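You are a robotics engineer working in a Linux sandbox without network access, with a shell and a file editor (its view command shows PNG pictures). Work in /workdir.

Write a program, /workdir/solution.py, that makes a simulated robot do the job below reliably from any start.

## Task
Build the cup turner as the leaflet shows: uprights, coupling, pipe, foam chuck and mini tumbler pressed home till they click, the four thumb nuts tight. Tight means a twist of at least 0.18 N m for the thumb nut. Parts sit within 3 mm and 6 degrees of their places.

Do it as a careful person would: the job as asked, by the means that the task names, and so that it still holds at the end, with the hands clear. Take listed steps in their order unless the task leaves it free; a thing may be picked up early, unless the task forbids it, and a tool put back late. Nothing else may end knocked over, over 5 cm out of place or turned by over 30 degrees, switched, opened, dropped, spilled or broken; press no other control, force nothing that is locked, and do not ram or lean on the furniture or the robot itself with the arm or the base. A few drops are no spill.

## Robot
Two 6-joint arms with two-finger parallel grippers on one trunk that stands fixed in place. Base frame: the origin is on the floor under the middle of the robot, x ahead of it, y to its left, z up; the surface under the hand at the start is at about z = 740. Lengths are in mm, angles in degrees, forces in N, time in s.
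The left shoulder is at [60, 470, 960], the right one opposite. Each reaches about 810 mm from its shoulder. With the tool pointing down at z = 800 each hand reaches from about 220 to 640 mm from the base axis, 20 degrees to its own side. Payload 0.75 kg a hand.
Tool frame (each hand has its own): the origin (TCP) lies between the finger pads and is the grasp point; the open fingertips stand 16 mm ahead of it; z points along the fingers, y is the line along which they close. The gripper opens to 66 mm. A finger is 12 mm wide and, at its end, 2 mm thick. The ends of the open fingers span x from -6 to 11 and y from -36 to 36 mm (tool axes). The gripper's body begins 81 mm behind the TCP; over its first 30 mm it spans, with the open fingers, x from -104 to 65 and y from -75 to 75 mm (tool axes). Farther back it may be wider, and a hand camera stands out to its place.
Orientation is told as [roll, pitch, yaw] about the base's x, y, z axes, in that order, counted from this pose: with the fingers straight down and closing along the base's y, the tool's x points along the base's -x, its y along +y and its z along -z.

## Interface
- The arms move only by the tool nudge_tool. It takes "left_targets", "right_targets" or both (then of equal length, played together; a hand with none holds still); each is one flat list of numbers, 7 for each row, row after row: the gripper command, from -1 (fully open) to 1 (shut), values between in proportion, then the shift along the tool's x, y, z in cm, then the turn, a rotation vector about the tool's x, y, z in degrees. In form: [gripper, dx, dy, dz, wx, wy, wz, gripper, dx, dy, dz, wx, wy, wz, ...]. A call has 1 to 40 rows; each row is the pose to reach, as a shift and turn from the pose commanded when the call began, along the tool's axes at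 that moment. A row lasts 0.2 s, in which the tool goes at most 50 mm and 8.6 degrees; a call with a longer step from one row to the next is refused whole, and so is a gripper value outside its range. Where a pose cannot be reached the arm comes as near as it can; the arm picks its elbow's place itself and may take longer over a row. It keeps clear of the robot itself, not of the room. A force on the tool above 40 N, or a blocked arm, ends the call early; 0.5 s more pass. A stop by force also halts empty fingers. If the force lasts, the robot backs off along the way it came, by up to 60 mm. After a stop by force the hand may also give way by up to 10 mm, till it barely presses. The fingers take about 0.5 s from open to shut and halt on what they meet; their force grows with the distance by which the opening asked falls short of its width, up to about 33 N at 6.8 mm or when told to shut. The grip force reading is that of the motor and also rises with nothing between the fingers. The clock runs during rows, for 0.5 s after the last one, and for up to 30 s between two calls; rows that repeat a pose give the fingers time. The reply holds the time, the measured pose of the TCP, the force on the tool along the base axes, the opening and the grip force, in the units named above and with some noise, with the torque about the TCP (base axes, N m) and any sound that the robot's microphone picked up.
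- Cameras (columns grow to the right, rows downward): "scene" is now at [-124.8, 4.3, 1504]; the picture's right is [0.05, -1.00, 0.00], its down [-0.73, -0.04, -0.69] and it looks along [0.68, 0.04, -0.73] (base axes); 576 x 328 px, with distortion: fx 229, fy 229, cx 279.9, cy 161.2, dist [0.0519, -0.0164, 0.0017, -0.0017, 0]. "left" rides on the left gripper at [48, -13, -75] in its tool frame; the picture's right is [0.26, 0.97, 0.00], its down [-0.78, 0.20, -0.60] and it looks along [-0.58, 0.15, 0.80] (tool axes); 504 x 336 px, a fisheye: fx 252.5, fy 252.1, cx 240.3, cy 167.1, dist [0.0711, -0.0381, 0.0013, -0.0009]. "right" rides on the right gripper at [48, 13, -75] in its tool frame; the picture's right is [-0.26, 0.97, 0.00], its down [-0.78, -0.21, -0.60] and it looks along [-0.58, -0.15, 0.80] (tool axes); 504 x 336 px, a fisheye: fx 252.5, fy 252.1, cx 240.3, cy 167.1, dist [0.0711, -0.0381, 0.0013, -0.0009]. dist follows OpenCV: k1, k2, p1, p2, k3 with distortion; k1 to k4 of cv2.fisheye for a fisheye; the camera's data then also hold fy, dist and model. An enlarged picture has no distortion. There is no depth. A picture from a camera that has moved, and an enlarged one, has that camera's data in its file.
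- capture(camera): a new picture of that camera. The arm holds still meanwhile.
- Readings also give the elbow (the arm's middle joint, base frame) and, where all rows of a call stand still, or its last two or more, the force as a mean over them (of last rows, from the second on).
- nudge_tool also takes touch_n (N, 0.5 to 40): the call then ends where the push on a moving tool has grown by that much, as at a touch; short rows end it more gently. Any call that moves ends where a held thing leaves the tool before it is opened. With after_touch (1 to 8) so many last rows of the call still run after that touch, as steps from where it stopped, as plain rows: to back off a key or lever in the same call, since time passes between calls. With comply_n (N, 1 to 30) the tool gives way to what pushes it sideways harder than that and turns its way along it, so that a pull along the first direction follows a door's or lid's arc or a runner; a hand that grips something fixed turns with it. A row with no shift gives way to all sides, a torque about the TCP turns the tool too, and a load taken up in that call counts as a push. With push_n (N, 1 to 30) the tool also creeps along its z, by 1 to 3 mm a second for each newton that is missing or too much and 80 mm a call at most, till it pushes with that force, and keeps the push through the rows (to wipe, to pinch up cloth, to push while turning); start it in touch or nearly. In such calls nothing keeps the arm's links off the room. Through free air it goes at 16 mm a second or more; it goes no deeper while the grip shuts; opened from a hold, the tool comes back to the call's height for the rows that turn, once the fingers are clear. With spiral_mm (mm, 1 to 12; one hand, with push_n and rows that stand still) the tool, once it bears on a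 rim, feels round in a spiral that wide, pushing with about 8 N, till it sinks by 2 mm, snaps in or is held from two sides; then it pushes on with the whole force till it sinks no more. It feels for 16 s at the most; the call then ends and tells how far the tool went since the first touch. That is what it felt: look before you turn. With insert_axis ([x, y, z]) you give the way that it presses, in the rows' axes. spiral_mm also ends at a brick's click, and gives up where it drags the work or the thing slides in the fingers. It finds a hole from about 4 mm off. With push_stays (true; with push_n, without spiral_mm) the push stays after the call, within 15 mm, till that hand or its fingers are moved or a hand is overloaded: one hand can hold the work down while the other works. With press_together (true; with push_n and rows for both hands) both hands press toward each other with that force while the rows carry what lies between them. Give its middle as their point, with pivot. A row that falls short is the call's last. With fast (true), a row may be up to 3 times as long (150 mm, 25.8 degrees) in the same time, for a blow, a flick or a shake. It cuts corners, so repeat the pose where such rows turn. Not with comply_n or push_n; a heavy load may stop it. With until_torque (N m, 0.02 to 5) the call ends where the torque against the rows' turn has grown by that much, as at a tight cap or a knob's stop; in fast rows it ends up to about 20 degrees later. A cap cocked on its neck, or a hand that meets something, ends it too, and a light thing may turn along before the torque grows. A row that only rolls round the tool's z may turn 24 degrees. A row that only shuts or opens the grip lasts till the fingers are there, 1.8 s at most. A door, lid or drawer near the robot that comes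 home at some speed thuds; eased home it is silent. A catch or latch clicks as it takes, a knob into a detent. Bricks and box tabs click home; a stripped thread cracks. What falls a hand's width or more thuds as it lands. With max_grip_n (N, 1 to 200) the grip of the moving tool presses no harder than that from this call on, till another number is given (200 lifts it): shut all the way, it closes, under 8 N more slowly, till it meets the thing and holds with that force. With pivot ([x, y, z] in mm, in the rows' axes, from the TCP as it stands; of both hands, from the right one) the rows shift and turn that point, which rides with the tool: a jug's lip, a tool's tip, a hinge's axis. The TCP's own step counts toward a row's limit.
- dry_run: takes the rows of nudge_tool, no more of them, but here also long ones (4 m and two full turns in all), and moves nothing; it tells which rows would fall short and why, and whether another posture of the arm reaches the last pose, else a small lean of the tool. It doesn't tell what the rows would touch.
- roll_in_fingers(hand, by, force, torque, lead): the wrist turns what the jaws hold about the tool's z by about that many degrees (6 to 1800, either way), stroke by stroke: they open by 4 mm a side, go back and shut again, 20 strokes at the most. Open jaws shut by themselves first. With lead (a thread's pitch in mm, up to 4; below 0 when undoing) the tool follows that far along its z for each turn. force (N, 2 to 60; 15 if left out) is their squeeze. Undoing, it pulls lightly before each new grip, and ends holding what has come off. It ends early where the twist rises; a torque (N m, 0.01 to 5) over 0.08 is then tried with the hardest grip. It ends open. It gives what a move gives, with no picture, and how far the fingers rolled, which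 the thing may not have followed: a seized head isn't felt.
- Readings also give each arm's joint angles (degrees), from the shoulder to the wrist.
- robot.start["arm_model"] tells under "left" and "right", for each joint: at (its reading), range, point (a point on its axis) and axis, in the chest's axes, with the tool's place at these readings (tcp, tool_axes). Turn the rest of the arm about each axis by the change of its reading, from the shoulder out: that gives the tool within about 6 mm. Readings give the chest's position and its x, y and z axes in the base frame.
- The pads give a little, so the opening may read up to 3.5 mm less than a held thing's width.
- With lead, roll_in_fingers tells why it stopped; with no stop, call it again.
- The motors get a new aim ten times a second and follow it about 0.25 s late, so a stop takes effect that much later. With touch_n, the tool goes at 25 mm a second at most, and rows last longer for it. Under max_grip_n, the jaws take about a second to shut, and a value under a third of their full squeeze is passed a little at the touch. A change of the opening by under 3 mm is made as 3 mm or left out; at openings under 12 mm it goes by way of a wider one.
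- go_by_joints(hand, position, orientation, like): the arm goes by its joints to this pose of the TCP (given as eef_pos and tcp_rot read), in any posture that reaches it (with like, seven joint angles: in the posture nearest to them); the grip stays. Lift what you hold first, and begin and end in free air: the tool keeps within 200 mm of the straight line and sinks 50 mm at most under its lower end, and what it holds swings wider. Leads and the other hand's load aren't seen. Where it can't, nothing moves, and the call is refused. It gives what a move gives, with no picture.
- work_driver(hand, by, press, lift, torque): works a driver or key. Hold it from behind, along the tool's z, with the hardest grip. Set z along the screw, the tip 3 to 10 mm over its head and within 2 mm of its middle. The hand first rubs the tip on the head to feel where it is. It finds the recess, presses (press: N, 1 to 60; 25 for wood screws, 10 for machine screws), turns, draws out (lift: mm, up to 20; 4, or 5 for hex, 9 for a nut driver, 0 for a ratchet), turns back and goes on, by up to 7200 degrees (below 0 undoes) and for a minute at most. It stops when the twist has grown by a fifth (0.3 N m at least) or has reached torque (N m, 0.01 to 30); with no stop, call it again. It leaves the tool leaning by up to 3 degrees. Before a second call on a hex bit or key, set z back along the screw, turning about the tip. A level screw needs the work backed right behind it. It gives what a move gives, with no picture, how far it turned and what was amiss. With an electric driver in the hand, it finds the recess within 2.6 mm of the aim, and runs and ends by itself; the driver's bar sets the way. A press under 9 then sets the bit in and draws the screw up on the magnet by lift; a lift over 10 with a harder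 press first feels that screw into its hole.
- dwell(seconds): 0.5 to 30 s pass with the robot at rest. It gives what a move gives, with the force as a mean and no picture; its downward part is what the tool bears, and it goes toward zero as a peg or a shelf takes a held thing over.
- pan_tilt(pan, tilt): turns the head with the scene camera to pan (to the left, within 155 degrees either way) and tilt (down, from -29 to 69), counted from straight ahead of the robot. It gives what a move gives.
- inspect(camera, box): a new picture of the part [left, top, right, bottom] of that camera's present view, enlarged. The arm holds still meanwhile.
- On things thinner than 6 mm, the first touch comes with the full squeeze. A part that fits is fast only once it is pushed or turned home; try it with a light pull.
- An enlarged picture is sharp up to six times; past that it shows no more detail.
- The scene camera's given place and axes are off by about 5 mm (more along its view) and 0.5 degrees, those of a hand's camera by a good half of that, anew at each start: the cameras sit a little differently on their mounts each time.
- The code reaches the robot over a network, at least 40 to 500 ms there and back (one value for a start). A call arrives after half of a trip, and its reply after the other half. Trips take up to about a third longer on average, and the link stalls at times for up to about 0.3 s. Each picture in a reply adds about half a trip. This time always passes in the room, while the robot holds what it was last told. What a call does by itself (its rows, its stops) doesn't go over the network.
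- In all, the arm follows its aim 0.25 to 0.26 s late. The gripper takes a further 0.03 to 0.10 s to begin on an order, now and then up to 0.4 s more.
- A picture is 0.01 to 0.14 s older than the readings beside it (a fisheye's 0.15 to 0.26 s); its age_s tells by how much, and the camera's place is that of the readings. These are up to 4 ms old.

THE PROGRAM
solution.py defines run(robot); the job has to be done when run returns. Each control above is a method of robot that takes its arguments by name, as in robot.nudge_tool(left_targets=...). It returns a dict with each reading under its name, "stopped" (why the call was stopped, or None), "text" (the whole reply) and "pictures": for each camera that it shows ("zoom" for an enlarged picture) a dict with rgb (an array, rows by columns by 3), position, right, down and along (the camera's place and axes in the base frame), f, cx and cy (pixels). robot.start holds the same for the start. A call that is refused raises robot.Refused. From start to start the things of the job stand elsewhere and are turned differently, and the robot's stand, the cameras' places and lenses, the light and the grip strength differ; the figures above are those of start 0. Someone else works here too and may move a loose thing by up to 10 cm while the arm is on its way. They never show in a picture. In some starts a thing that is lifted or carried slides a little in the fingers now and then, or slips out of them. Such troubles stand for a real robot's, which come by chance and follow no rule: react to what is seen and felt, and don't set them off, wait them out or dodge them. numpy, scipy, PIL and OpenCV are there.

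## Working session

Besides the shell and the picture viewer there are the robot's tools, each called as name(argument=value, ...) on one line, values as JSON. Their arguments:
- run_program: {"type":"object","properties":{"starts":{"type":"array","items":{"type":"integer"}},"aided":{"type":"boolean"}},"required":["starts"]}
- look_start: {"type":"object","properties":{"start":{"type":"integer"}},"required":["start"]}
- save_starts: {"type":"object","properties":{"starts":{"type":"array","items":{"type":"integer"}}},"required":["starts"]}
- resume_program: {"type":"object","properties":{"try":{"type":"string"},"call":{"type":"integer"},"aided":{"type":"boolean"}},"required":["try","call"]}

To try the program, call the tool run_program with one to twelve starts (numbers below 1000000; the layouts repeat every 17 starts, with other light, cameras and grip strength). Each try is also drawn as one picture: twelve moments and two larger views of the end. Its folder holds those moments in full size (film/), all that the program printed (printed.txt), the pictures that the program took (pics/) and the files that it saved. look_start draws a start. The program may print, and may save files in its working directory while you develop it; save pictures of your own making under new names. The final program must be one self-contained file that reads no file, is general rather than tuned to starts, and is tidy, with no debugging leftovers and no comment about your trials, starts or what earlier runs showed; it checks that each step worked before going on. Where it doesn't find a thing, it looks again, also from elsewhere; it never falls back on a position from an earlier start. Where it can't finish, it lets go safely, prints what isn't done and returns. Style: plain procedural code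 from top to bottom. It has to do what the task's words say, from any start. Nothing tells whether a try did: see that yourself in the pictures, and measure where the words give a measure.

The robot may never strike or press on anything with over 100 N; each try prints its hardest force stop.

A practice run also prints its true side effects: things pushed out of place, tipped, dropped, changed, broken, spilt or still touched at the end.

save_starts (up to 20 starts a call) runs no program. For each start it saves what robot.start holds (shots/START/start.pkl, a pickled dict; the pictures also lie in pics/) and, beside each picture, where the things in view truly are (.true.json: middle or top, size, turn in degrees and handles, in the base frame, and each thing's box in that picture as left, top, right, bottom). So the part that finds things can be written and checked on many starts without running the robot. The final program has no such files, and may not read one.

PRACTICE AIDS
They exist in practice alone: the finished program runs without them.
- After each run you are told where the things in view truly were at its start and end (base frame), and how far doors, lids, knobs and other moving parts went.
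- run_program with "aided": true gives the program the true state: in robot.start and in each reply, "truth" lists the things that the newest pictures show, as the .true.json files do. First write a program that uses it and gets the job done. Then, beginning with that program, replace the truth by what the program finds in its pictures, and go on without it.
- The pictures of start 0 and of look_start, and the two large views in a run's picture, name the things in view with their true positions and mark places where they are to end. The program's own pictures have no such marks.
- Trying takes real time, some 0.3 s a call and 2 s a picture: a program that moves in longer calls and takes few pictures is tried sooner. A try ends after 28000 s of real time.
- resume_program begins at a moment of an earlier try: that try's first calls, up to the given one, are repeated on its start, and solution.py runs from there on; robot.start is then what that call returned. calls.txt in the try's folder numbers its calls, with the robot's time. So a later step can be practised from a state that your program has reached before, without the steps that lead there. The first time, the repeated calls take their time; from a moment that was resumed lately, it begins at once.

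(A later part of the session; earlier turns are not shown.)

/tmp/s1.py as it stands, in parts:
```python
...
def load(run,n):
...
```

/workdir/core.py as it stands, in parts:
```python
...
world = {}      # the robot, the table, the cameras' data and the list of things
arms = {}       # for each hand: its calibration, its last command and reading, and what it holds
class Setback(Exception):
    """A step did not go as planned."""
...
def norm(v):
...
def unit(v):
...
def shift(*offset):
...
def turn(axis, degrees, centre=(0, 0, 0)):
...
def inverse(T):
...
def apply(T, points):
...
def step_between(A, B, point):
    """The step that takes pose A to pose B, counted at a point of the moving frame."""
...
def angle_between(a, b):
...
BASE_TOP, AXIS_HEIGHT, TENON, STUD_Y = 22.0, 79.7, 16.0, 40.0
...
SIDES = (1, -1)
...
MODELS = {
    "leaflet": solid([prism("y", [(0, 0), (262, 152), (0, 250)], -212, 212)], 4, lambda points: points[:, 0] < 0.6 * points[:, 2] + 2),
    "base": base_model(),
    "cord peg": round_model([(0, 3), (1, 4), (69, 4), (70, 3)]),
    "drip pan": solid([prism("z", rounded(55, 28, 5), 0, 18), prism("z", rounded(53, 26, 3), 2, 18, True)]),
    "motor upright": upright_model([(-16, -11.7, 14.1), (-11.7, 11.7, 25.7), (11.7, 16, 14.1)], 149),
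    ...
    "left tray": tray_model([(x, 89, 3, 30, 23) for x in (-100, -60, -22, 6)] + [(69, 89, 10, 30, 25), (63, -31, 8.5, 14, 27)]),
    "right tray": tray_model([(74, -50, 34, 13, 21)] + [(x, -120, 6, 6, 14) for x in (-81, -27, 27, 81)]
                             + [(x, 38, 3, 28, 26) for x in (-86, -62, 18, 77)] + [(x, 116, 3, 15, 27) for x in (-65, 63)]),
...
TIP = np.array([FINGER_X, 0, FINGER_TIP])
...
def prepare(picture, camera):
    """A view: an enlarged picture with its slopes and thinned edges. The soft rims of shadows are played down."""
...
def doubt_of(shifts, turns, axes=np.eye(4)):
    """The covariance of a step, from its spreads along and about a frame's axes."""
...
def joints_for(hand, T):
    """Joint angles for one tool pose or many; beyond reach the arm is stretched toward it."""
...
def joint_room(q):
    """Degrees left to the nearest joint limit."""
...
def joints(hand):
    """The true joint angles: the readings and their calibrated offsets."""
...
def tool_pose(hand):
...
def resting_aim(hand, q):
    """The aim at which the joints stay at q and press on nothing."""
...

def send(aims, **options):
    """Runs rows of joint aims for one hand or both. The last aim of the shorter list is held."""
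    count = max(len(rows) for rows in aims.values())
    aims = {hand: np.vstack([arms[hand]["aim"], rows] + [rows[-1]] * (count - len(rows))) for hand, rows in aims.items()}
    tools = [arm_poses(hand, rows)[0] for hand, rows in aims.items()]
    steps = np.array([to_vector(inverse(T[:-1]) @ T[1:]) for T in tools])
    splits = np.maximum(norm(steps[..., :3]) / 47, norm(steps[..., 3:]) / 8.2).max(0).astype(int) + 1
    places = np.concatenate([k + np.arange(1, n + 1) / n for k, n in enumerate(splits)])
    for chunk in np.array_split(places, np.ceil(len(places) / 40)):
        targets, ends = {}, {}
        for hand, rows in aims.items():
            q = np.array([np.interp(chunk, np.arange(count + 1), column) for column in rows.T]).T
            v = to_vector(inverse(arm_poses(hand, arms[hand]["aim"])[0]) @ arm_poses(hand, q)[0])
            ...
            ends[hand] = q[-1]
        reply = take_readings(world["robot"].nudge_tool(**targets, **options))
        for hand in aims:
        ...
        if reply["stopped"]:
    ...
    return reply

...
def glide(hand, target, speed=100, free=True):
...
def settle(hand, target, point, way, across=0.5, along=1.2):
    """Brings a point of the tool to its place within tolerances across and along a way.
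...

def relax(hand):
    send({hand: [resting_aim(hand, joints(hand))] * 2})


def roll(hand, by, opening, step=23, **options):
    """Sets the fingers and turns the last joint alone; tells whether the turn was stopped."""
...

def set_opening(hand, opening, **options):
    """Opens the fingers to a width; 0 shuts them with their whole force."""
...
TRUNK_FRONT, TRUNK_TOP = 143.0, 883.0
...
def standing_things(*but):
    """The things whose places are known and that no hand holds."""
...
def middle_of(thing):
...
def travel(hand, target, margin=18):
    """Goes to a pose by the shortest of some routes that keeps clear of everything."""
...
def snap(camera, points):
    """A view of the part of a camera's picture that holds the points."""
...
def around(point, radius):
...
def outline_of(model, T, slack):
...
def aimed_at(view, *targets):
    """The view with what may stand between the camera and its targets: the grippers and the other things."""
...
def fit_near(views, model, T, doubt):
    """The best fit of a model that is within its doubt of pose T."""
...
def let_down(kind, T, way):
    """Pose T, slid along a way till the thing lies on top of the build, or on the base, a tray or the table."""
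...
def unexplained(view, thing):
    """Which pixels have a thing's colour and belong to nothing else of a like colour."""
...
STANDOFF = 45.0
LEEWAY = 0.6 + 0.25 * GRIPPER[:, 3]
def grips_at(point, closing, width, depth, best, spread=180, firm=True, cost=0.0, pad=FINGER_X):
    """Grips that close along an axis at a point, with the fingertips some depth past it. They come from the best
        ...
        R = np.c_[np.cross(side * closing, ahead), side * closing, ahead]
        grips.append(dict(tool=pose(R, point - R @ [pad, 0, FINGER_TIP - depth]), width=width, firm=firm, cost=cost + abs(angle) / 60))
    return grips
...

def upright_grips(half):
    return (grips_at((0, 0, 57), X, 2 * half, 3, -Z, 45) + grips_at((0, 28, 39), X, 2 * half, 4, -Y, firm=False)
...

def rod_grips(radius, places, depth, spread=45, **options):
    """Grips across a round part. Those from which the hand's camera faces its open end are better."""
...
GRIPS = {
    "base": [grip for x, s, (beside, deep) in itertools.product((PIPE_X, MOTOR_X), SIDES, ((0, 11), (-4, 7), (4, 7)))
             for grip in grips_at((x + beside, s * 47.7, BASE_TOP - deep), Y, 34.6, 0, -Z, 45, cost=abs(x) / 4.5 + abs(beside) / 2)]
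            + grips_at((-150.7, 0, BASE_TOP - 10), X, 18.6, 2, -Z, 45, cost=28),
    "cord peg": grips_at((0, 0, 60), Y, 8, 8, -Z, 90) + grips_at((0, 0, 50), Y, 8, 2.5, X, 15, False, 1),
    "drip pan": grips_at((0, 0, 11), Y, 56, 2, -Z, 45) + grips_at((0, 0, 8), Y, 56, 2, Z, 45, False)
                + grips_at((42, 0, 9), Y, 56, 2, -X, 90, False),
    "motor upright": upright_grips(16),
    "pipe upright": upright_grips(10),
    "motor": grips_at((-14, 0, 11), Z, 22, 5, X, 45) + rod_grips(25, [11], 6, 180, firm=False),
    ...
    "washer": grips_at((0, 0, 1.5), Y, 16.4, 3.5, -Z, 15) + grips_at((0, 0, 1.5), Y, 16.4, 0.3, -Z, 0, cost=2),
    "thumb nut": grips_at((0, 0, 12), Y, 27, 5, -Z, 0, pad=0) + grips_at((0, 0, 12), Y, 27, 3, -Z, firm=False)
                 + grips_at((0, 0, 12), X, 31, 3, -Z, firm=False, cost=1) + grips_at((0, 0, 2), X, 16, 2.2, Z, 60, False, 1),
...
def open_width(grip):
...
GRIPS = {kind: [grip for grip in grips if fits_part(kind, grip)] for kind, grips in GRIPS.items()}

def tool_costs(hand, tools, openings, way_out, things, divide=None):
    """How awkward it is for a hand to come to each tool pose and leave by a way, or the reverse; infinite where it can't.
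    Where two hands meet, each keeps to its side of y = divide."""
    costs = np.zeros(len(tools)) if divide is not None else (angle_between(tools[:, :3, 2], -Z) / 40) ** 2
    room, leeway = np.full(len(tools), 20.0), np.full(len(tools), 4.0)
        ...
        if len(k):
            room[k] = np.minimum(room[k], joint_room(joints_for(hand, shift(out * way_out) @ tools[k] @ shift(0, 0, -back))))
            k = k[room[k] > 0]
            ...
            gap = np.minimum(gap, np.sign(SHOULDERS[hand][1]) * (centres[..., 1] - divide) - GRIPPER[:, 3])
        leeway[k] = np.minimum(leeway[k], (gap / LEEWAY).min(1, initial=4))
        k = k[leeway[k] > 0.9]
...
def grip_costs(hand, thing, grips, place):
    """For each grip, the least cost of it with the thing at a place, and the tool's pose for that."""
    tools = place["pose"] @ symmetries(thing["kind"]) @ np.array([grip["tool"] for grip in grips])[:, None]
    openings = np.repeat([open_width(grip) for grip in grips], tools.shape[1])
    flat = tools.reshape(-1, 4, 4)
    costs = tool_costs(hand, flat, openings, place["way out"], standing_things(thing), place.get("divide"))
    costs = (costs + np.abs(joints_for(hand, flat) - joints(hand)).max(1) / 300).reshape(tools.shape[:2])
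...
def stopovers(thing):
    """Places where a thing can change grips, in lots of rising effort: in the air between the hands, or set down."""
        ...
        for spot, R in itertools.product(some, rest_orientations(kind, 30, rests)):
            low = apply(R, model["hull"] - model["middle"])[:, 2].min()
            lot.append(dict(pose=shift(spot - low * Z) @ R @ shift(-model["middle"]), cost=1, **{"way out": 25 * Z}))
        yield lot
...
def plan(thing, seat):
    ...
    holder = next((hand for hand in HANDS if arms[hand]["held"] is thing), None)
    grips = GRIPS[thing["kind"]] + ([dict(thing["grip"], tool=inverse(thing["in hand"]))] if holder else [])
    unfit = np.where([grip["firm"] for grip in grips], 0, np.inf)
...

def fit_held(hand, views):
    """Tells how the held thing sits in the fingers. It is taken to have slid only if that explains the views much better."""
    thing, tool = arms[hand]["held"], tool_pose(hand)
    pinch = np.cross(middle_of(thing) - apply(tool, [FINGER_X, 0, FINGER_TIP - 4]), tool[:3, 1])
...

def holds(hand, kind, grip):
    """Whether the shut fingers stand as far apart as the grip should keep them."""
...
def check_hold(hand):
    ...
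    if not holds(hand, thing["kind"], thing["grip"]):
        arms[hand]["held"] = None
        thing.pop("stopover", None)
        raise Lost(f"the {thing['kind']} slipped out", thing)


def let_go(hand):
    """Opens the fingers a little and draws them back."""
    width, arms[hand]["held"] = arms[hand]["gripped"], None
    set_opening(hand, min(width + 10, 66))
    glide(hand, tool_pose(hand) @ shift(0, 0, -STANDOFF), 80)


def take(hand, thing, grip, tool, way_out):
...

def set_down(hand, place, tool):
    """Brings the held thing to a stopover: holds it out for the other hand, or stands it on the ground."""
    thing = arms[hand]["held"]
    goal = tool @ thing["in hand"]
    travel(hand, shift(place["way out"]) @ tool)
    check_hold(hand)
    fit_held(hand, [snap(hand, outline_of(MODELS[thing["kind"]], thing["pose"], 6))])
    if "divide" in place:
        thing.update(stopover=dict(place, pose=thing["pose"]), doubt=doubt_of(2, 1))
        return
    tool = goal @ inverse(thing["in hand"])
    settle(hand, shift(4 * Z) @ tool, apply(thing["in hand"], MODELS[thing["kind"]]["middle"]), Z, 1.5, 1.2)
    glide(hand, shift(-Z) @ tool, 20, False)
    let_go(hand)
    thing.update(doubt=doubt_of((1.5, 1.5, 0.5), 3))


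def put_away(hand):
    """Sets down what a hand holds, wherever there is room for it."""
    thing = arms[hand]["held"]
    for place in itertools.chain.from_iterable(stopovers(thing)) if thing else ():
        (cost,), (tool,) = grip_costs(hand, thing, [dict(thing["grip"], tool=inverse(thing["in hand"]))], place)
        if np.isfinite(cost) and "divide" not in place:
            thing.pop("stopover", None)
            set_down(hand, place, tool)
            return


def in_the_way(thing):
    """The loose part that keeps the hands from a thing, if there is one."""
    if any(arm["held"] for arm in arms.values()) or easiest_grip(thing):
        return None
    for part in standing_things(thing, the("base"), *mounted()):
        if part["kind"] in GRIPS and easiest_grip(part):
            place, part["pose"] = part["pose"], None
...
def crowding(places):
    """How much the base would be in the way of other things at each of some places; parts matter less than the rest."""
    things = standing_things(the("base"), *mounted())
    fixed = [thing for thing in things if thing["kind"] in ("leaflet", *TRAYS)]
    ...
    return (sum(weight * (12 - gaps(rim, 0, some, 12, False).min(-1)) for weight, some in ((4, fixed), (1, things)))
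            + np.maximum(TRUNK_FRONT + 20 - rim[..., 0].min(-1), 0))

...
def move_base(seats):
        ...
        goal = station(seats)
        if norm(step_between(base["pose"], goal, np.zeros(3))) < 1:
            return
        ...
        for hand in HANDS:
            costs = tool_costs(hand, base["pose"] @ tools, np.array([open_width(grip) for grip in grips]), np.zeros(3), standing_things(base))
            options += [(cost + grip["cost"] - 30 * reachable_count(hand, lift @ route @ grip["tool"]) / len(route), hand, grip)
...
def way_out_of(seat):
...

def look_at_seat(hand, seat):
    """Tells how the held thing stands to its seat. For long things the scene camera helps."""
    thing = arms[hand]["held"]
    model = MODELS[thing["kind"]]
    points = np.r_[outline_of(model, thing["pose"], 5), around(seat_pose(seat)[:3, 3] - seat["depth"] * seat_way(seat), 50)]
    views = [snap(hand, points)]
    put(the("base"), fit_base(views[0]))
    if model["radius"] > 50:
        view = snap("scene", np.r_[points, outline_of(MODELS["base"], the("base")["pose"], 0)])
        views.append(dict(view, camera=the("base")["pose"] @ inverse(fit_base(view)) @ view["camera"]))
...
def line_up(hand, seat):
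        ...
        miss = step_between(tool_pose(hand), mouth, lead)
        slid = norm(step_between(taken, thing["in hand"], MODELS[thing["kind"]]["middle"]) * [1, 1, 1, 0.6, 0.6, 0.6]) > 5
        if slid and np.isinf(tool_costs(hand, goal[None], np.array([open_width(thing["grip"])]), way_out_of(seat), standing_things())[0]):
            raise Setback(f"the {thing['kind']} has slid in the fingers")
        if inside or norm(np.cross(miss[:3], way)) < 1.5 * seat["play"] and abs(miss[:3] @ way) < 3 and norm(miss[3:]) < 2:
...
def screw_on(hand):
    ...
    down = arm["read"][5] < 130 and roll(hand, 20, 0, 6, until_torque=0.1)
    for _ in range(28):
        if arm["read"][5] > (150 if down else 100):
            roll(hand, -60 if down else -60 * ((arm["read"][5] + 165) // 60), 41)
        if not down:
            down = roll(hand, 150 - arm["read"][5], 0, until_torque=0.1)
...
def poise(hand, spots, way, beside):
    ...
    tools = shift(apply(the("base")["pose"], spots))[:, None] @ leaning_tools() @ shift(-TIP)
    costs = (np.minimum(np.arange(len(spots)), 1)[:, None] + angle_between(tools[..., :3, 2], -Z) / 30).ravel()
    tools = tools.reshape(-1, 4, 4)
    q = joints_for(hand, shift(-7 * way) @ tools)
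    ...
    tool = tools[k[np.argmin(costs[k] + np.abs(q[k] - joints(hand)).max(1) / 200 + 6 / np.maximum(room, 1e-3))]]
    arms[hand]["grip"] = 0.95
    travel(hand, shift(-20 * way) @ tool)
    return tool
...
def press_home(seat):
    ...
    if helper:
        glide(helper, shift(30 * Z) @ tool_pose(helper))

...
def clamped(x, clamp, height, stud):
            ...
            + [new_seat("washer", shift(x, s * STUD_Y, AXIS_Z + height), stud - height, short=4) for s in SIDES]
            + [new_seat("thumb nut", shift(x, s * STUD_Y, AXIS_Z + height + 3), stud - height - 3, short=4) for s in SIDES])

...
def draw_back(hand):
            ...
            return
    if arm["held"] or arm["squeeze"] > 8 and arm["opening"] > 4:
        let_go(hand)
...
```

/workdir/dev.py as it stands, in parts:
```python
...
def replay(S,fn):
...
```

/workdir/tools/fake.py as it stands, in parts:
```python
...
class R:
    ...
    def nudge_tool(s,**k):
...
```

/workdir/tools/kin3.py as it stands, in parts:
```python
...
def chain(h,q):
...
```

```bash
cd /workdir; cp -r src /tmp/src_035; cat > /tmp/e1.py <<'EOF'
import sys; sys.path.insert(0,'/tmp'); from ed import *
# nut depth
sub('src/i_grips.py','grips_at((0, 0, 12), Y, 27, 5, -Z, 0, pad=0)','grips_at((0, 0, 12), Y, 27, 9, -Z, 0, pad=0)')
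sub('src/m_run.py','stud - height - 3, short=4)','stud - height - 3, short=6)')
# B
sub('src/k_base.py','if norm(step_between(base["pose"], goal, np.zeros(3))) < 1:','if norm(step_between(base["pose"], goal, np.zeros(3)) * [1, 1, 1, 2, 2, 2]) < 7:')
# C
cut('src/e_arms.py','def relax(hand):','def roll(','''def stay(hand, relaxed=False):
    """Holds still while the fingers move or the strain is taken off. No harm can come of that, so a stop is only a delay."""
    for _ in range(3):
        with contextlib.suppress(Setback):
            send({hand: [resting_aim(hand, joints(hand)) if relaxed else arms[hand]["aim"]] * 2})
            return


''')
cut('src/e_arms.py','def set_opening(',None,'''def set_opening(hand, opening):
    """Opens the fingers to a width; 0 shuts them with their whole force."""
    arms[hand]["grip"] = float(np.clip(1 - opening / 33, -1, 1))
    stay(hand)
''')
sub('src/e_arms.py','def send(aims, **options):','def send(aims):')
sub('src/e_arms.py','nudge_tool(**targets, **options))','nudge_tool(**targets))')
sub('src/m_run.py','    relax(hand)\n','    stay(hand, relaxed=True)\n')
sub('src/m_run.py','''    if arm["held"] or arm["squeeze"] > 8 and arm["opening"] > 4:''','''    if arm["held"] or arm["opening"] > max(33 * (1 - arm["grip"]) + 1.5, 4):''')
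sub('src/j_handle.py','''    width, arms[hand]["held"] = arms[hand]["gripped"], None
    set_opening(hand, min(width + 10, 66))
''','''    arms[hand]["held"] = None
    set_opening(hand, max(arms[hand]["gripped"], arms[hand]["opening"]) + 10)
''')
# F grips
cut('src/i_grips.py','def upright_grips(half):','def rod_grips','''def upright_grips(half, groove):
    """Across its thickness or, for when it lies flat, at a corner beside the groove or at the tenon."""
    corners = [grips_at((s * (half - 3), 24.7 + groove / 2, AXIS_HEIGHT - 3), Y, 50.6 - groove, 3, -unit(s * X + Z), 15, False, 1) for s in SIDES]
    return (grips_at((0, 0, 57), X, 2 * half, 3, -Z, 45) + grips_at((0, 28, 39), X, 2 * half, 4, -Y, firm=False)
            + corners[0] + corners[1] + grips_at((half - 7, 0, -9), Y, 60, 4, -X, 45, False, 1))


''')
sub('src/i_grips.py','upright_grips(16),','upright_grips(16, 14.1),')
sub('src/i_grips.py','upright_grips(10),','upright_grips(10, 11.2),')
# I
sub('src/i_grips.py','width=width, firm=firm, cost=cost + abs(angle) / 60))','width=width, firm=firm, slack=0, cost=cost + abs(angle) / 60))')
sub('src/i_grips.py','''def tool_costs(hand, tools, openings, way_out, things, divide=None):
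    """How awkward it is for a hand to come to each tool pose and leave by a way, or the reverse; infinite where it can't.
    Where two hands meet, each keeps to its side of y = divide."""
''','''def present_grip(thing):
    """The grip as it has turned out. As it is there already, it may come a little closer to all limits than a new one."""
    return dict(thing["grip"], tool=inverse(thing["in hand"]), slack=2)


def tool_costs(hand, tools, grips, way_out, things, divide=None):
    """How awkward it is for a hand to come to the tool pose of each grip and leave by a way, or the reverse; infinite where it can't.
    Where two hands meet, each keeps to its side of y = divide."""
    openings, slack = np.repeat([(open_width(grip), grip["slack"]) for grip in grips], len(tools) // len(grips), 0).T
''')
sub('src/i_grips.py','joint_room(joints_for(hand, shift(out * way_out) @ tools[k] @ shift(0, 0, -back))))','joint_room(joints_for(hand, shift(out * way_out) @ tools[k] @ shift(0, 0, -back))) + slack[k])')
sub('src/i_grips.py','leeway[k] = np.minimum(leeway[k], (gap / LEEWAY).min(1, initial=4))','leeway[k] = np.minimum(leeway[k], ((gap + slack[k, None]) / LEEWAY).min(1, initial=4))')
sub('src/i_grips.py','''    openings = np.repeat([open_width(grip) for grip in grips], tools.shape[1])
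''','')
sub('src/i_grips.py','tool_costs(hand, flat, openings,','tool_costs(hand, flat, grips,')
sub('src/i_grips.py','([dict(thing["grip"], tool=inverse(thing["in hand"]))] if holder else [])','([present_grip(thing)] if holder else [])')
sub('src/i_grips.py','''            low = apply(R, model["hull"] - model["middle"])[:, 2].min()
''','''            low = apply(R, model["hull"] - model["middle"])[:, 2].min() - 3 * (kind == "washer")
''')
sub('src/k_base.py','base["pose"] @ tools, np.array([open_width(grip) for grip in grips]), np.zeros(3)','base["pose"] @ tools, grips, np.zeros(3)')
# J
sub('src/k_base.py','''            + np.maximum(TRUNK_FRONT + 20 - rim[..., 0].min(-1), 0))''','''            + np.maximum(TRUNK_FRONT + 20 - rim[..., 0].min(-1), 0) + 0.03 * np.maximum(world["front"] - apply(places, 160 * X)[..., 0], 0))''')
sub('src/k_base.py','''at each of some places; parts matter less than the rest."""''','''at each of some places; parts matter less than the rest.
    Its pan end had better not stand out over the table's edge."""''')
# G2
sub('src/c_parts.py','[(x, -120, 6, 6, 14) for x in (-81, -27, 27, 81)]','[(x, -120, a, a, height) for x in (-81, -27, 27, 81) for a, height in ((6, 14), (2, 22))]')
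# F handling
cut('src/j_handle.py','def fit_held(','def holds(','''def held_outline(hand):
    """Points that bound the held thing, with room for a swing about the pads."""
    thing = arms[hand]["held"]
    return outline_of(MODELS[thing["kind"]], thing["pose"], 6 + 0.3 * norm(middle_of(thing) - apply(tool_pose(hand), TIP)))


def fit_held(hand, views):
    """Tells how the held thing sits in the fingers, and whether it was seen there at all.
    It is taken to have slid or swung only if that explains the views much better."""
    thing, tool, best = arms[hand]["held"], tool_pose(hand), dict(score=0.2)
    model, pads, views = MODELS[thing["kind"]], apply(tool, TIP - 4 * Z), [aimed_at(view, thing) for view in views]
    stages = [(0, 1, 0, 1), (0, 4, 0.1, 0.6), (0, 9, 0.15, 0.4)] + [(s * angle, 4, 0.15, 0.36) for angle in (25, 50, 75) for s in SIDES]
    for angle, slip, gain, enough in stages:
        if best["score"] < enough:
            guess = turn(tool[:3, 1], angle, pads) @ thing["pose"]
            swing = np.r_[np.radians(np.cross(tool[:3, 1], apply(guess, model["middle"]) - pads)), tool[:3, 1]]
            fit = fit_near(views, model, guess, doubt_of((1.2 * slip, 0.3, 1.2 * slip), (0.8, 0.3, 0.8), tool) + np.outer(swing, swing) * (2 * slip) ** 2)
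            best = fit if fit["score"] > best["score"] + gain else best
    if "pose" in best:
        thing.update({"pose": best["pose"], "in hand": inverse(tool) @ best["pose"]})
    return best["score"] > 0.3


def has_slid(thing, taken):
    return norm(step_between(taken, thing["in hand"], MODELS[thing["kind"]]["middle"]) * [1, 1, 1, 0.6, 0.6, 0.6]) > 5


''')
cut('src/j_handle.py','def set_down(','def in_the_way','''def set_down(hand, place, tool):
    """Brings the held thing to a stopover: holds it out for the other hand, or stands it on the ground.
    If it has slid on the way, it stays in the hand."""
    thing = arms[hand]["held"]
    kind, taken = thing["kind"], thing["in hand"]
    travel(hand, shift(place["way out"]) @ tool)
    check_hold(hand)
    seen = fit_held(hand, [snap(hand, held_outline(hand))])
    if "divide" in place:
        thing.update(stopover=dict(place, pose=thing["pose"]), doubt=doubt_of(2, 1))
    elif not has_slid(thing, taken):
        tool = tool @ taken @ inverse(thing["in hand"])
        settle(hand, shift(4 * Z) @ tool, apply(thing["in hand"], MODELS[kind]["middle"]), Z, 1.5, 1.2)
        glide(hand, shift(-Z) @ tool, 20, False)
        let_go(hand)
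        thing.update(pose=let_down(kind, thing["pose"], -Z), doubt=doubt_of((1.5, 1.5, 0.5), 3), sure=seen)


def put_away(hand):
    """Sets down what a hand holds, wherever there is room for it."""
    thing = arms[hand]["held"]
    if not thing:
        return
    for place in itertools.chain.from_iterable(stopovers(thing)):
        (cost,), (tool,) = grip_costs(hand, thing, [present_grip(thing)], place)
        if np.isfinite(cost) and "divide" not in place:
            thing.pop("stopover", None)
            set_down(hand, place, tool)
            if not arms[hand]["held"]:
                return
    raise Setback(f"there is no place to put the {thing['kind']}")


''')
sub('src/l_fit.py','''    """Tells how the held thing stands to its seat. For long things the scene camera helps."""
    thing = arms[hand]["held"]
    model = MODELS[thing["kind"]]
    points = np.r_[outline_of(model, thing["pose"], 5), around(''','''    """Tells how the held thing stands to its seat, and whether it was seen. For long things the scene camera helps."""
    points = np.r_[held_outline(hand), around(''')
sub('src/l_fit.py','''    if model["radius"] > 50:
        view = snap("scene"''','''    if MODELS[seat["kind"]]["radius"] > 50:
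        view = snap("scene"''')
sub('src/l_fit.py','''    fit_held(hand, views)

''','''    return fit_held(hand, views)

''')
sub('src/l_fit.py','''        look_at_seat(hand, seat)
''','''        if not look_at_seat(hand, seat) and not inside and "doubted" not in thing:
            thing.update(doubted=True, grip=dict(thing["grip"], firm=False))
            raise Setback(f"the {thing['kind']} is not seen in the fingers")
''')
cut('src/l_fit.py','        slid = norm(','            raise Setback(f"the {thing[\'kind\']} has slid','''        if has_slid(thing, taken) and np.isinf(tool_costs(hand, goal[None], [present_grip(thing)], way_out_of(seat), standing_things())[0]):
''')
# H
sub('src/l_fit.py','''    for _ in range(28):
''','''    for _ in range(28):
        if arm["opening"] < 20:
            raise Setback("the fingers have lost the thumb nut")
''')
# K
sub('src/l_fit.py','''    costs = (np.minimum(np.arange(len(spots)), 1)[:, None] + angle_between(tools[..., :3, 2], -Z) / 30).ravel()
''','''    costs = (np.minimum(np.arange(len(spots)), 1)[:, None] + (angle_between(tools[..., :3, 2], -Z) / 30) ** 2 + 4 * np.abs(tools[..., 2, 1])).ravel()
''')
sub('src/l_fit.py','''    arms[hand]["grip"] = 0.95
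''','''    arms[hand].update(grip=0.95, gripped=0)
''')
import re
s=open('/workdir/src/l_fit.py').read(); s=s.replace('glide(helper, shift(30 * Z) @ tool_pose(helper))','withdraw(helper)'); open('/workdir/src/l_fit.py','w').write(s)
sub('src/j_handle.py','''    glide(hand, tool_pose(hand) @ shift(0, 0, -STANDOFF), 80)

''','''    withdraw(hand)

''')
sub('src/j_handle.py','''def let_go(hand):''','''def withdraw(hand):
    glide(hand, tool_pose(hand) @ shift(0, 0, -STANDOFF), 80)


def let_go(hand):''')
EOF
python3 /tmp/e1.py && ./build.sh && python3 -c "
import core as S
for k,v in S.GRIPS.items(): print(k,len(v))
for k in ('motor upright','pipe upright'):
    for g in S.GRIPS[k]:
        if abs(g['tool'][1,1])>.9: print(k,g['width'],g['tool'][:3,3].round(),g['tool'][:3,2].round(2))
"; ls runs/035_start22/pics | wc -l; grep -n "PRINT\|search" runs/035_start22/log.txt | head -60
```

```text
base 58
cord peg 32
drip pan 54
motor upright 49
pipe upright 59
motor 62
motor clamp 130
pipe clamp 142
washer 8
thumb nut 112
coupling 76
pipe 78
foam chuck 62
tumbler 124
motor upright 36.5 [22. 32. 86.] [-0.5   0.   -0.87]
motor upright 36.5 [17. 32. 89.] [-0.5   0.   -0.87]
motor upright 36.5 [24. 32. 84.] [-0.71  0.   -0.71]
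motor upright 36.5 [20. 32. 88.] [-0.71  0.   -0.71]
motor upright 36.5 [26. 32. 81.] [-0.87  0.   -0.5 ]
motor upright 36.5 [23. 32. 86.] [-0.87  0.   -0.5 ]
motor upright 36.5 [-23.  32.  86.] [ 0.87  0.   -0.5 ]
motor upright 36.5 [-26.  32.  81.] [ 0.87  0.   -0.5 ]
motor upright 36.5 [-20.  32.  88.] [ 0.71  0.   -0.71]
motor upright 36.5 [-24.  32.  84.] [ 0.71  0.   -0.71]
motor upright 36.5 [-17.  32.  89.] [ 0.5   0.   -0.87]
motor upright 36.5 [-22.  32.  86.] [ 0.5   0.   -0.87]
motor upright 60 [ 20.   0. -15.] [-0.97  0.    0.26]
motor upright 60 [21.  0. -9.] [-0.97  0.    0.26]
motor upright 60 [ 18.   0. -18.] [-0.87  0.    0.5 ]
motor upright 60 [ 21.   0. -12.] [-0.87  0.    0.5 ]
motor upright 60 [ 15.   0. -20.] [-0.71  0.    0.71]
motor upright 60 [ 20.   0. -15.] [-0.71  0.    0.71]
pipe upright 39.400000000000006 [16. 30. 86.] [-0.5   0.   -0.87]
pipe upright 39.400000000000006 [11. 30. 89.] [-0.5   0.   -0.87]
pipe upright 39.400000000000006 [18. 30. 84.] [-0.71  0.   -0.71]
pipe upright 39.400000000000006 [14. 30. 88.] [-0.71  0.   -0.71]
pipe upright 39.400000000000006 [20. 30. 81.] [-0.87  0.   -0.5 ]
pipe upright 39.400000000000006 [17. 30. 86.] [-0.87  0.   -0.5 ]
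pipe upright 39.400000000000006 [-17.  30.  86.] [ 0.87  0.   -0.5 ]
pipe upright 39.400000000000006 [-20.  30.  81.] [ 0.87  0.   -0.5 ]
pipe upright 39.400000000000006 [-14.  30.  88.] [ 0.71  0.   -0.71]
pipe upright 39.400000000000006 [-18.  30.  84.] [ 0.71  0.   -0.71]
pipe upright 39.400000000000006 [-11.  30.  89.] [ 0.5   0.   -0.87]
pipe upright 39.400000000000006 [-16.  30.  86.] [ 0.5   0.   -0.87]
pipe upright 60 [ 14.   0. -15.] [-0.97  0.    0.26]
pipe upright 60 [15.  0. -9.] [-0.97  0.    0.26]
pipe upright 60 [ 12.   0. -18.] [-0.87  0.    0.5 ]
pipe upright 60 [ 15.   0. -12.] [-0.87  0.    0.5 ]
pipe upright 60 [  9.   0. -20.] [-0.71  0.    0.71]
pipe upright 60 [ 14.   0. -15.] [-0.71  0.    0.71]
504
1:[8 7s]   #1 search base scene sc 0.81 su 5 ov 0.51 [531.3 115.5 747.5] up [0.0, -0.0, 1.0] 1.5s
2:[10 7s]   #2 search leaflet scene sc 0.83 su 12 ov 0.35 [897.4 238.9 863.5] up [-0.0, 0.0, 1.0] 0.3s
3:[11 7s]   #3 search left tray scene sc 0.69 su 2 ov 0.32 [535.3 448.8 755.6] up [-0.0, -0.0, 1.0] 0.6s
4:[12 7s]   #4 search right tray scene sc 0.67 su 4 ov 0.36 [ 547.8 -201.1  751. ] up [0.0, 0.0, 1.0] 0.8s
62:[44 84s]   #61 search motor clamp scene sc 0.80 su 0 ov 0.35 [538.5 541.6 765.8] up [-0.01, -0.01, 1.0] 1.6s
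63:[45 84s]   #62 search thumb nut scene sc 0.78 su 0 ov 0.75 [ 392.  -243.1  755.6] up [-0.04, 0.04, 1.0] 1.3s
64:[46 84s]   #63 search thumb nut scene sc 0.72 su 1 ov 0.71 [ 406.1 -102.   755.7] up [0.08, 0.03, 1.0] 1.2s
65:[47 84s]   #64 search thumb nut scene sc 0.69 su 2 ov 0.68 [ 448.  -317.8  748. ] up [0.01, 0.23, 0.97] 1.3s
244:[200 363s] PRINT Setback: the move was stopped: stopped in row 5 (left hand): the held thing left the tool; the commanded pose is now the measured one.
247:[210 370s]   #133 search motor scene sc 0.19 su 2 ov 0.08 [408.5 363.3 772.9] up [0.99, 0.0, -0.15] 1.4s
248:[211 370s]   #134 search motor scene sc 0.16 su 0 ov 0.27 [592.3 363.5 773.7] up [1.0, -0.0, 0.02] 1.3s
249:[212 370s]   #135 search motor scene sc 0.32 su 0 ov 0.08 [622.4 390.4 775.4] up [0.72, -0.02, -0.69] 1.2s
250:[213 370s]   #136 search motor scene sc 0.16 su 0 ov 0.20 [410.9 493.7 773.3] up [1.0, 0.0, -0.05] 1.4s
251:[214 370s]   #137 search motor scene sc 0.21 su 1 ov 0.31 [387.1 506.3 765.5] up [0.73, 0.05, -0.69] 1.2s
252:[215 370s]   #138 search motor scene sc 0.24 su 0 ov 0.28 [388.5 454.5 765.7] up [0.7, 0.03, -0.71] 1.1s
253:[218 385s]   #139 search motor left sc 0.00 su 0 ov 0.25 [634.  558.5 776.3] up [0.69, 0.0, -0.72] 0.9s
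254:[219 385s]   #140 search motor left sc 0.00 su 0 ov 0.24 [644.9 504.5 785.9] up [1.0, 0.0, 0.0] 0.9s
255:[220 385s]   #141 search motor left sc 0.00 su 0 ov -0.06 [524.3 381.1 773.4] up [1.0, 0.0, 0.0] 1.1s
256:[221 385s]   #142 search motor left sc 0.00 su 0 ov 0.19 [481.2 352.  765.8] up [0.69, 0.0, -0.72] 1.1s
257:[222 385s]   #143 search motor left sc 0.26 su 2 ov 0.19 [641.9 375.4 781.9] up [0.79, -0.05, -0.6] 1.0s
258:[223 385s]   #144 search motor left sc 0.00 su 0 ov 0.20 [556.6 733.2 764.9] up [1.0, 0.0, 0.0] 0.6s
259:[227 400s]   #145 search motor left sc 0.00 su 0 ov 0.29 [726.1 186.2 764.9] up [1.0, 0.0, 0.0] 0.9s
260:[228 400s]   #146 search motor left sc 0.00 su 0 ov 0.15 [567.  266.  764.9] up [1.0, 0.0, 0.0] 1.0s
261:[229 400s]   #147 search motor left sc 0.00 su 0 ov 0.19 [688.3 272.1 764.9] up [1.0, 0.0, 0.0] 0.7s
262:[230 400s]   #148 search motor left sc 0.00 su 0 ov 0.15 [351.5 393.8 756.8] up [0.69, 0.0, -0.72] 0.4s
263:[231 400s]   #149 search motor left sc 0.00 su 0 ov 0.12 [583.9 361.2 773.4] up [1.0, 0.0, 0.0] 0.9s
264:[232 400s]   #150 search motor left sc 0.31 su 1 ov 0.28 [ 610.6 -105.7  770.4] up [0.69, -0.06, -0.73] 1.1s
265:[236 412s]   #151 search motor right sc 0.13 su 0 ov 0.21 [ 444.9 -111.7  777.6] up [1.0, -0.01, -0.03] 1.1s
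266:[237 412s]   #152 search motor right sc 0.08 su 0 ov 0.23 [ 620.4 -189.1  765.9] up [0.68, -0.03, -0.73] 1.2s
267:[238 412s]   #153 search motor right sc 0.12 su 0 ov 0.21 [ 542.2 -101.8  773.3] up [1.0, -0.01, -0.05] 1.6s
268:[239 412s]   #154 search motor right sc 0.46 su 0 ov 0.05 [ 477.  -256.1  786.8] up [1.0, -0.0, -0.01] 1.2s
269:[240 412s]   #155 search motor right sc 0.17 su 0 ov 0.07 [ 424.9 -176.3  773.3] up [1.0, -0.01, -0.06] 1.2s
270:[241 412s]   #156 search motor right sc 0.25 su 1 ov -0.09 [ 498.6 -235.2  786.5] up [1.0, -0.0, 0.01] 1.5s
271:[245 429s]   #157 search motor left sc 0.00 su 0 ov 0.26 [492.2 500.3 765.8] up [0.69, 0.0, -0.72] 1.0s
272:[246 429s]   #158 search motor left sc 0.11 su 0 ov 0.20 [479.3 364.6 773.5] up [1.0, -0.02, 0.04] 1.5s
273:[247 429s]   #159 search motor left sc 0.10 su 0 ov 0.11 [531.6 378.2 791.2] up [1.0, 0.0, -0.02] 1.4s
274:[248 429s]   #160 search motor left sc 0.20 su 0 ov 0.08 [621.9 397.7 780.9] up [0.72, 0.02, -0.69] 1.5s
275:[249 429s]   #161 search motor left sc 0.00 su 0 ov 0.24 [557.6 605.9 764.9] up [1.0, 0.0, 0.0] 0.9s
276:[250 429s]   #162 search motor left sc 0.33 su 1 ov -0.01 [628.5 475.1 784.7] up [1.0, 0.01, -0.06] 1.2s
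277:[254 447s]   #163 search motor right sc 0.26 su 0 ov 0.00 [ 472.1 -300.   785.8] up [1.0, -0.0, -0.05] 1.6s
278:[255 447s]   #164 search motor right sc 0.16 su 0 ov 0.17 [ 401.5 -207.1  776.9] up [1.0, -0.0, 0.07] 1.6s
279:[256 447s]   #165 search motor right sc 0.28 su 0 ov -0.05 [ 473.3 -290.6  785.8] up [1.0, -0.0, -0.05] 1.7s
280:[257 447s]   #166 search motor right sc 0.09 su 0 ov 0.08 [ 535.7 -148.   781.3] up [1.0, 0.0, -0.0] 1.4s
281:[258 447s]   #167 search motor right sc 0.17 su 0 ov -0.00 [447.7 -99.2 765.6] up [0.63, 0.01, -0.78] 1.1s
282:[259 447s]   #168 search motor right sc 0.11 su 0 ov 0.21 [ 618.1 -300.3  765.4] up [0.69, 0.01, -0.72] 1.3s
286:[262 478s]   #170 search motor right sc 0.20 su 0 ov 0.15 [ 466.8 -260.1  777.9] up [0.71, -0.02, -0.7] 1.4s
287:[262 478s] PRINT Setback: the motor is not where it was.
290:[271 485s]   #173 search motor scene sc 0.19 su 2 ov 0.08 [408.6 363.3 772.9] up [0.99, 0.0, -0.15] 1.3s
291:[272 485s]   #174 search motor scene sc 0.17 su 0 ov 0.26 [594.5 363.6 773.3] up [1.0, -0.0, -0.02] 1.2s
292:[273 485s]   #175 search motor scene sc 0.32 su 0 ov 0.08 [622.4 390.5 775.4] up [0.72, -0.02, -0.69] 1.2s
293:[274 485s]   #176 search motor scene sc 0.16 su 0 ov 0.20 [410.9 493.7 773.3] up [1.0, 0.0, -0.05] 1.1s
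294:[275 485s]   #177 search motor scene sc 0.21 su 1 ov 0.31 [387.1 506.3 765.5] up [0.73, 0.05, -0.69] 1.3s
295:[276 485s]   #178 search motor scene sc 0.24 su 0 ov 0.28 [388.5 454.5 765.7] up [0.7, 0.03, -0.71] 1.2s
296:[279 497s]   #179 search motor right sc 0.11 su 0 ov 0.26 [ 428.8 -213.8  778.5] up [1.0, 0.01, 0.05] 1.8s
297:[280 497s]   #180 search motor right sc 0.23 su 0 ov -0.01 [ 503.4 -252.   778.7] up [1.0, 0.0, -0.01] 1.8s
298:[281 497s]   #181 search motor right sc 0.11 su 0 ov 0.19 [ 542.1 -112.9  773.4] up [1.0, 0.01, -0.01] 2.2s
299:[282 497s]   #182 search motor right sc 0.12 su 0 ov 0.12 [ 432.6 -102.6  770.5] up [0.72, 0.02, -0.7] 1.7s
300:[283 497s]   #183 search motor right sc 0.16 su 0 ov 0.14 [ 623.3 -297.   774.3] up [1.0, 0.0, -0.01] 1.7s
301:[284 497s]   #184 search motor right sc 0.00 su 0 ov 0.33 [ 736.6 -191.7  764.9] up [1.0, 0.0, 0.0] 0.6s
302:[288 514s]   #185 search motor left sc 0.00 su 0 ov 0.32 [721.2 186.3 756.8] up [0.69, 0.0, -0.72] 0.7s
```

```bash
cd /workdir; ls runs/035_start22/pics | head -14; grep -n "inspect" runs/035_start22/calls.txt | sed -n '1,8p' ; awk '$1>=198 && $1<=211' runs/035_start22/calls.txt | cut -c1-170; cat /tmp/s1.py; cat runs/035_start22/printed.txt | tail -20
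```

```text
000_left.json
000_left.png
000_right.json
000_right.png
000_scene.json
000_scene.png
005_scene.json
005_scene.png
006_zoom.json
006_zoom.png
007_zoom.json
007_zoom.png
008_zoom.json
008_zoom.png
5:5 7.5 s inspect
6:6 7.7 s inspect
7:7 7.8 s inspect
8:8 8.1 s inspect
9:9 9.8 s inspect
10:10 10.0 s inspect
11:11 10.4 s inspect
12:12 11.2 s inspect
198 358.3 s nudge_tool
199 360.1 s nudge_tool
200 363.2 s nudge_tool
201 364.1 s nudge_tool
202 365.9 s nudge_tool
203 366.9 s nudge_tool
204 369.9 s nudge_tool
205 370.2 s inspect
206 370.6 s inspect
207 371.1 s inspect
208 371.2 s inspect
209 371.4 s inspect
210 371.6 s inspect
211 373.2 s inspect
import sys,time; sys.path.insert(0,'/tmp')
from crop import *
import viz
def load(run,n):
    d=dev.replay(S,f'/workdir/runs/{run}/ov/{n:03d}.pkl'); S.world.update(d['world']); S.arms.update(d['arms']); return d,S.world['things'][d['index']]
if __name__=='__main__':
    ims=[]
    for a in sys.argv[1:]:
        run,n=a.split(':'); d,th=load('035_start'+run if len(run)<3 else run,int(n)); t=time.time()
        f=S.search(d['view'],th,d['spot'],d['reach']); m=S.model_of(th)
        print(a,'old %.2f'%d['fit']['score'],'new %.2f su %.0f ov %.2f'%(f['score'],f['surprise'],f.get('overlap',0)),S.apply(f['pose'],S.MODELS[th['kind']]['middle']),f['pose'][2,:3].round(2).tolist(),round(S.heading(f['pose'])),'spot',d['spot'],d['reach'],'%.1fs'%(time.time()-t))
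        cv2.imwrite(f'/tmp/s_{len(ims)}.jpg',viz.overlay(S,d['view'],[(m,f['pose'])],1,a)); ims.append(f'/tmp/s_{len(ims)}.jpg')
    import os; os.system('python3 /workdir/tools/mont.py /tmp/m.jpg 4 0.8 '+' '.join(ims))
[200 363s] Setback: the move was stopped: stopped in row 5 (left hand): the held thing left the tool; the commanded pose is now the measured one.
[262 478s] Setback: the motor is not where it was.
[323 588s] Setback: the motor is not where it was.
[384 701s] Setback: the motor is not where it was.
[445 812s] Setback: the motor is not where it was.
[445 812s] FAILED seat 5 motor it failed 5 times
END 448 819.9 owed 0 real 1232 cpu 327
```

```bash
cd /workdir; cat > /tmp/n1.py <<'EOF'
import sys,json; sys.path.insert(0,'/workdir'); import dev, core as S, numpy as np, cv2
from PIL import Image
def pic(run,n):
    j=json.load(open(f'/workdir/runs/{run}/pics/{n:03d}_zoom.json')); j['rgb']=np.array(Image.open(f'/workdir/runs/{run}/pics/{n:03d}_zoom.png').convert('RGB')); return j
run='035_start22'
d=dev.replay(S,f'/workdir/runs/{run}/ov/133.pkl'); S.world.update(d['world']); S.arms.update(d['arms'])
old=[dict(S.prepare(pic(run,n),S.world['scene']),name='scene') for n in (6,7,8)]
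new=[dict(S.prepare(pic(run,n),S.world['scene']),name='scene') for n in (207,208,209)]
print([(v['size'],v['f'],v['centre']) for v in old+new])
th=S.world['things'][d['index']]
rows=[]
for a,b in zip(old,new):
    if (a['size']!=b['size']).any(): continue
    fresh=(S.norm(b['edges'])>0.6)&(cv2.dilate(S.norm(a['edges']),np.ones((5,5)))<0.3)
    nov=0.12+np.minimum(cv2.GaussianBlur(fresh.astype(np.float32),(0,0),4)*15,1)
    t=S.unexplained(b,th)
    rows.append(np.hstack([b['rgb'][...,::-1],np.dstack([nov*220]*3),np.dstack([t*255]*3)]))
cv2.imwrite('/tmp/m.jpg',np.vstack(rows))
EOF
python3 /tmp/n1.py; python3 -c "
import json;print(open('/workdir/runs/035_start22/pics/006_zoom.json').read()); print(open('/workdir/runs/035_start22/pics/207_zoom.json').read())"
```

```text
{"position": [-127.6, 0.0, 1499.5], "right": [0.0009, -1.0, 0.0], "down": [-0.7656, -0.0007, -0.6434], "along": [0.6433, 0.0006, -0.7656], "f": 699.0, "cx": 636.6, "cy": 125.2, "age_s": 0.032}
{"position": [344.9, 98.6, 924.4], "right": [-0.2948, 0.9518, -0.085], "down": [0.5976, 0.253, 0.7608], "along": [0.7457, 0.1734, -0.6433], "f": 234.7, "cx": 136.5, "cy": 259.3, "age_s": 0.214}Traceback (most recent call last):
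  File "/tmp/n1.py", line 8, in <module>
    new=[dict(S.prepare(pic(run,n),S.world['scene']),name='scene') for n in (207,208,209)]
                        ~~~^^^^^^^
  File "/tmp/n1.py", line 4, in pic
    j=json.load(open(f'/workdir/runs/{run}/pics/{n:03d}_zoom.json')); j['rgb']=np.array(Image.open(f'/workdir/runs/{run}/pics/{n:03d}_zoom.png').convert('RGB')); return j
                ~~~~^^^^^^^^^^^^^^^^^^^^^^^^^^^^^^^^^^^^^^^^^^^^^^^
FileNotFoundError: [Errno 2] No such file or directory: '/workdir/runs/035_start22/pics/209_zoom.json'
```

```bash
cd /workdir; for f in $(ls runs/035_start22/pics/2[0-2]*.json); do echo -n "$f "; python3 -c "
import json,sys;j=json.load(open('$f'));print(j['position'][2],j['f'],j['cx'],j['cy'])"; done
```

```text
runs/035_start22/pics/201_zoom.json 939.1 386.2 206.5 337.7
runs/035_start22/pics/207_zoom.json 924.4 234.7 136.5 259.3
runs/035_start22/pics/208_zoom.json 1499.5 1220.3 427.5 131.8
runs/035_start22/pics/214_zoom.json 909.4 234.6 139.4 258.0
runs/035_start22/pics/215_zoom.json 1499.5 1240.4 429.6 122.8
runs/035_start22/pics/229_zoom.json 905.1 649.1 298.7 517.0
```

```bash
cd /workdir; cat > /tmp/n1.py <<'EOF'
import sys,json,glob; sys.path.insert(0,'/workdir'); import dev, core as S, numpy as np, cv2
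from PIL import Image
def pics(run):
    out=[]
    for f in sorted(glob.glob(f'/workdir/runs/{run}/pics/*_zoom.json')):
        j=json.load(open(f))
        if j['position'][2]>1400: j['fn']=f; out.append(j)
    first=out[:3]; sets=[]
    for k in range(len(out)-2):
        if all(abs(out[k+i]['f']-first[i]['f'])<25 and abs(out[k+i]['cx']-first[i]['cx'])<45 for i in range(3)): sets.append(out[k:k+3])
    return sets
def view(j): return dict(S.prepare(dict(j,rgb=np.array(Image.open(j['fn'][:-4]+'png').convert('RGB'))),S.world['scene']),name='scene')
if __name__=='__main__':
    run='035_start22'
    d=dev.replay(S,f'/workdir/runs/{run}/ov/133.pkl'); S.world.update(d['world']); S.arms.update(d['arms'])
    sets=pics(run); print([[(j['fn'][-13:],j['f'],j['cx'],j['cy']) for j in s] for s in sets])
    old,new=[view(j) for j in sets[1]],[view(j) for j in sets[2]]
    th=S.world['things'][d['index']]
    rows=[]
    for a,b in zip(old,new):
        fresh=(S.norm(b['edges'])>0.6)&(cv2.dilate(S.norm(a['edges']),np.ones((5,5)))<0.3)
        nov=0.12+np.minimum(cv2.GaussianBlur(fresh.astype(np.float32),(0,0),4)*15,1)
        t=S.unexplained(b,th)
        rows.append(np.hstack([b['rgb'][...,::-1],np.dstack([nov*220]*3),np.dstack([t*255]*3)]))
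    cv2.imwrite('/tmp/m.jpg',np.vstack(rows))
EOF
python3 /tmp/n1.py
```

```text
[[('006_zoom.json', 699.0, 636.6, 125.2), ('007_zoom.json', 699.0, 288.5, 125.2), ('008_zoom.json', 699.0, -62.9, 125.2)]]Traceback (most recent call last):
  File "/tmp/n1.py", line 17, in <module>
    old,new=[view(j) for j in sets[1]],[view(j) for j in sets[2]]
                              ~~~~^^^
IndexError: list index out of range
```

View /tmp/m.jpg

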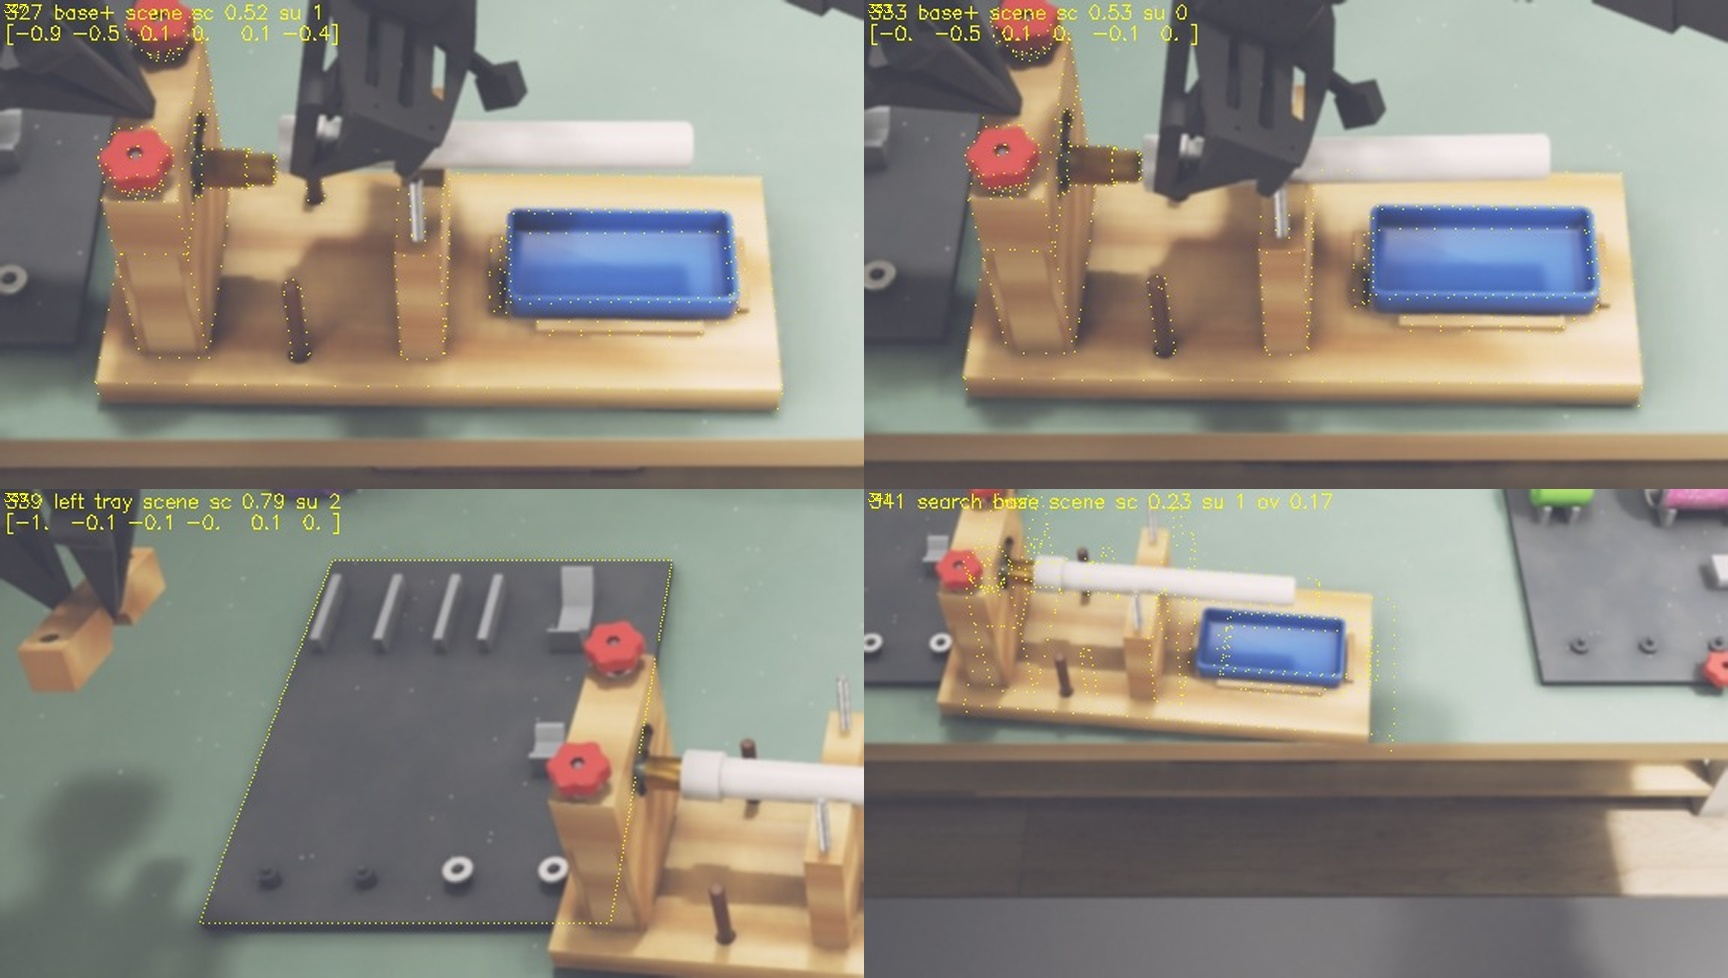

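```bash
cd /workdir; python3 - <<'EOF'
import json,glob
for run in ('035_start22','035_start24'):
  print([(f[-13:-10],j['f'],j['cx'],j['cy']) for f in sorted(glob.glob(f'/workdir/runs/{run}/pics/*_zoom.json')) for j in [json.load(open(f))] if j['position'][2]>1400 and j['f']<800])
EOF
```

```text
[('006', 699.0, 636.6, 125.2), ('007', 699.0, 288.5, 125.2), ('008', 699.0, -62.9, 125.2), ('010', 406.0, 322.8, 286.9), ('011', 661.5, 396.1, 468.2), ('013', 797.0, 110.6, 142.8)]
[('006', 700.6, 637.7, 125.9), ('007', 699.5, 288.5, 126.0), ('008', 700.1, -63.5, 126.1), ('010', 414.2, 322.8, 286.9), ('011', 683.0, -18.6, 473.3), ('012', 678.5, 266.8, 472.1), ('829', 789.4, 256.6, 69.7), ('848', 789.4, 256.6, 69.7), ('869', 789.4, 256.6, 69.7), ('900', 789.4, 256.6, 69.7)]
```

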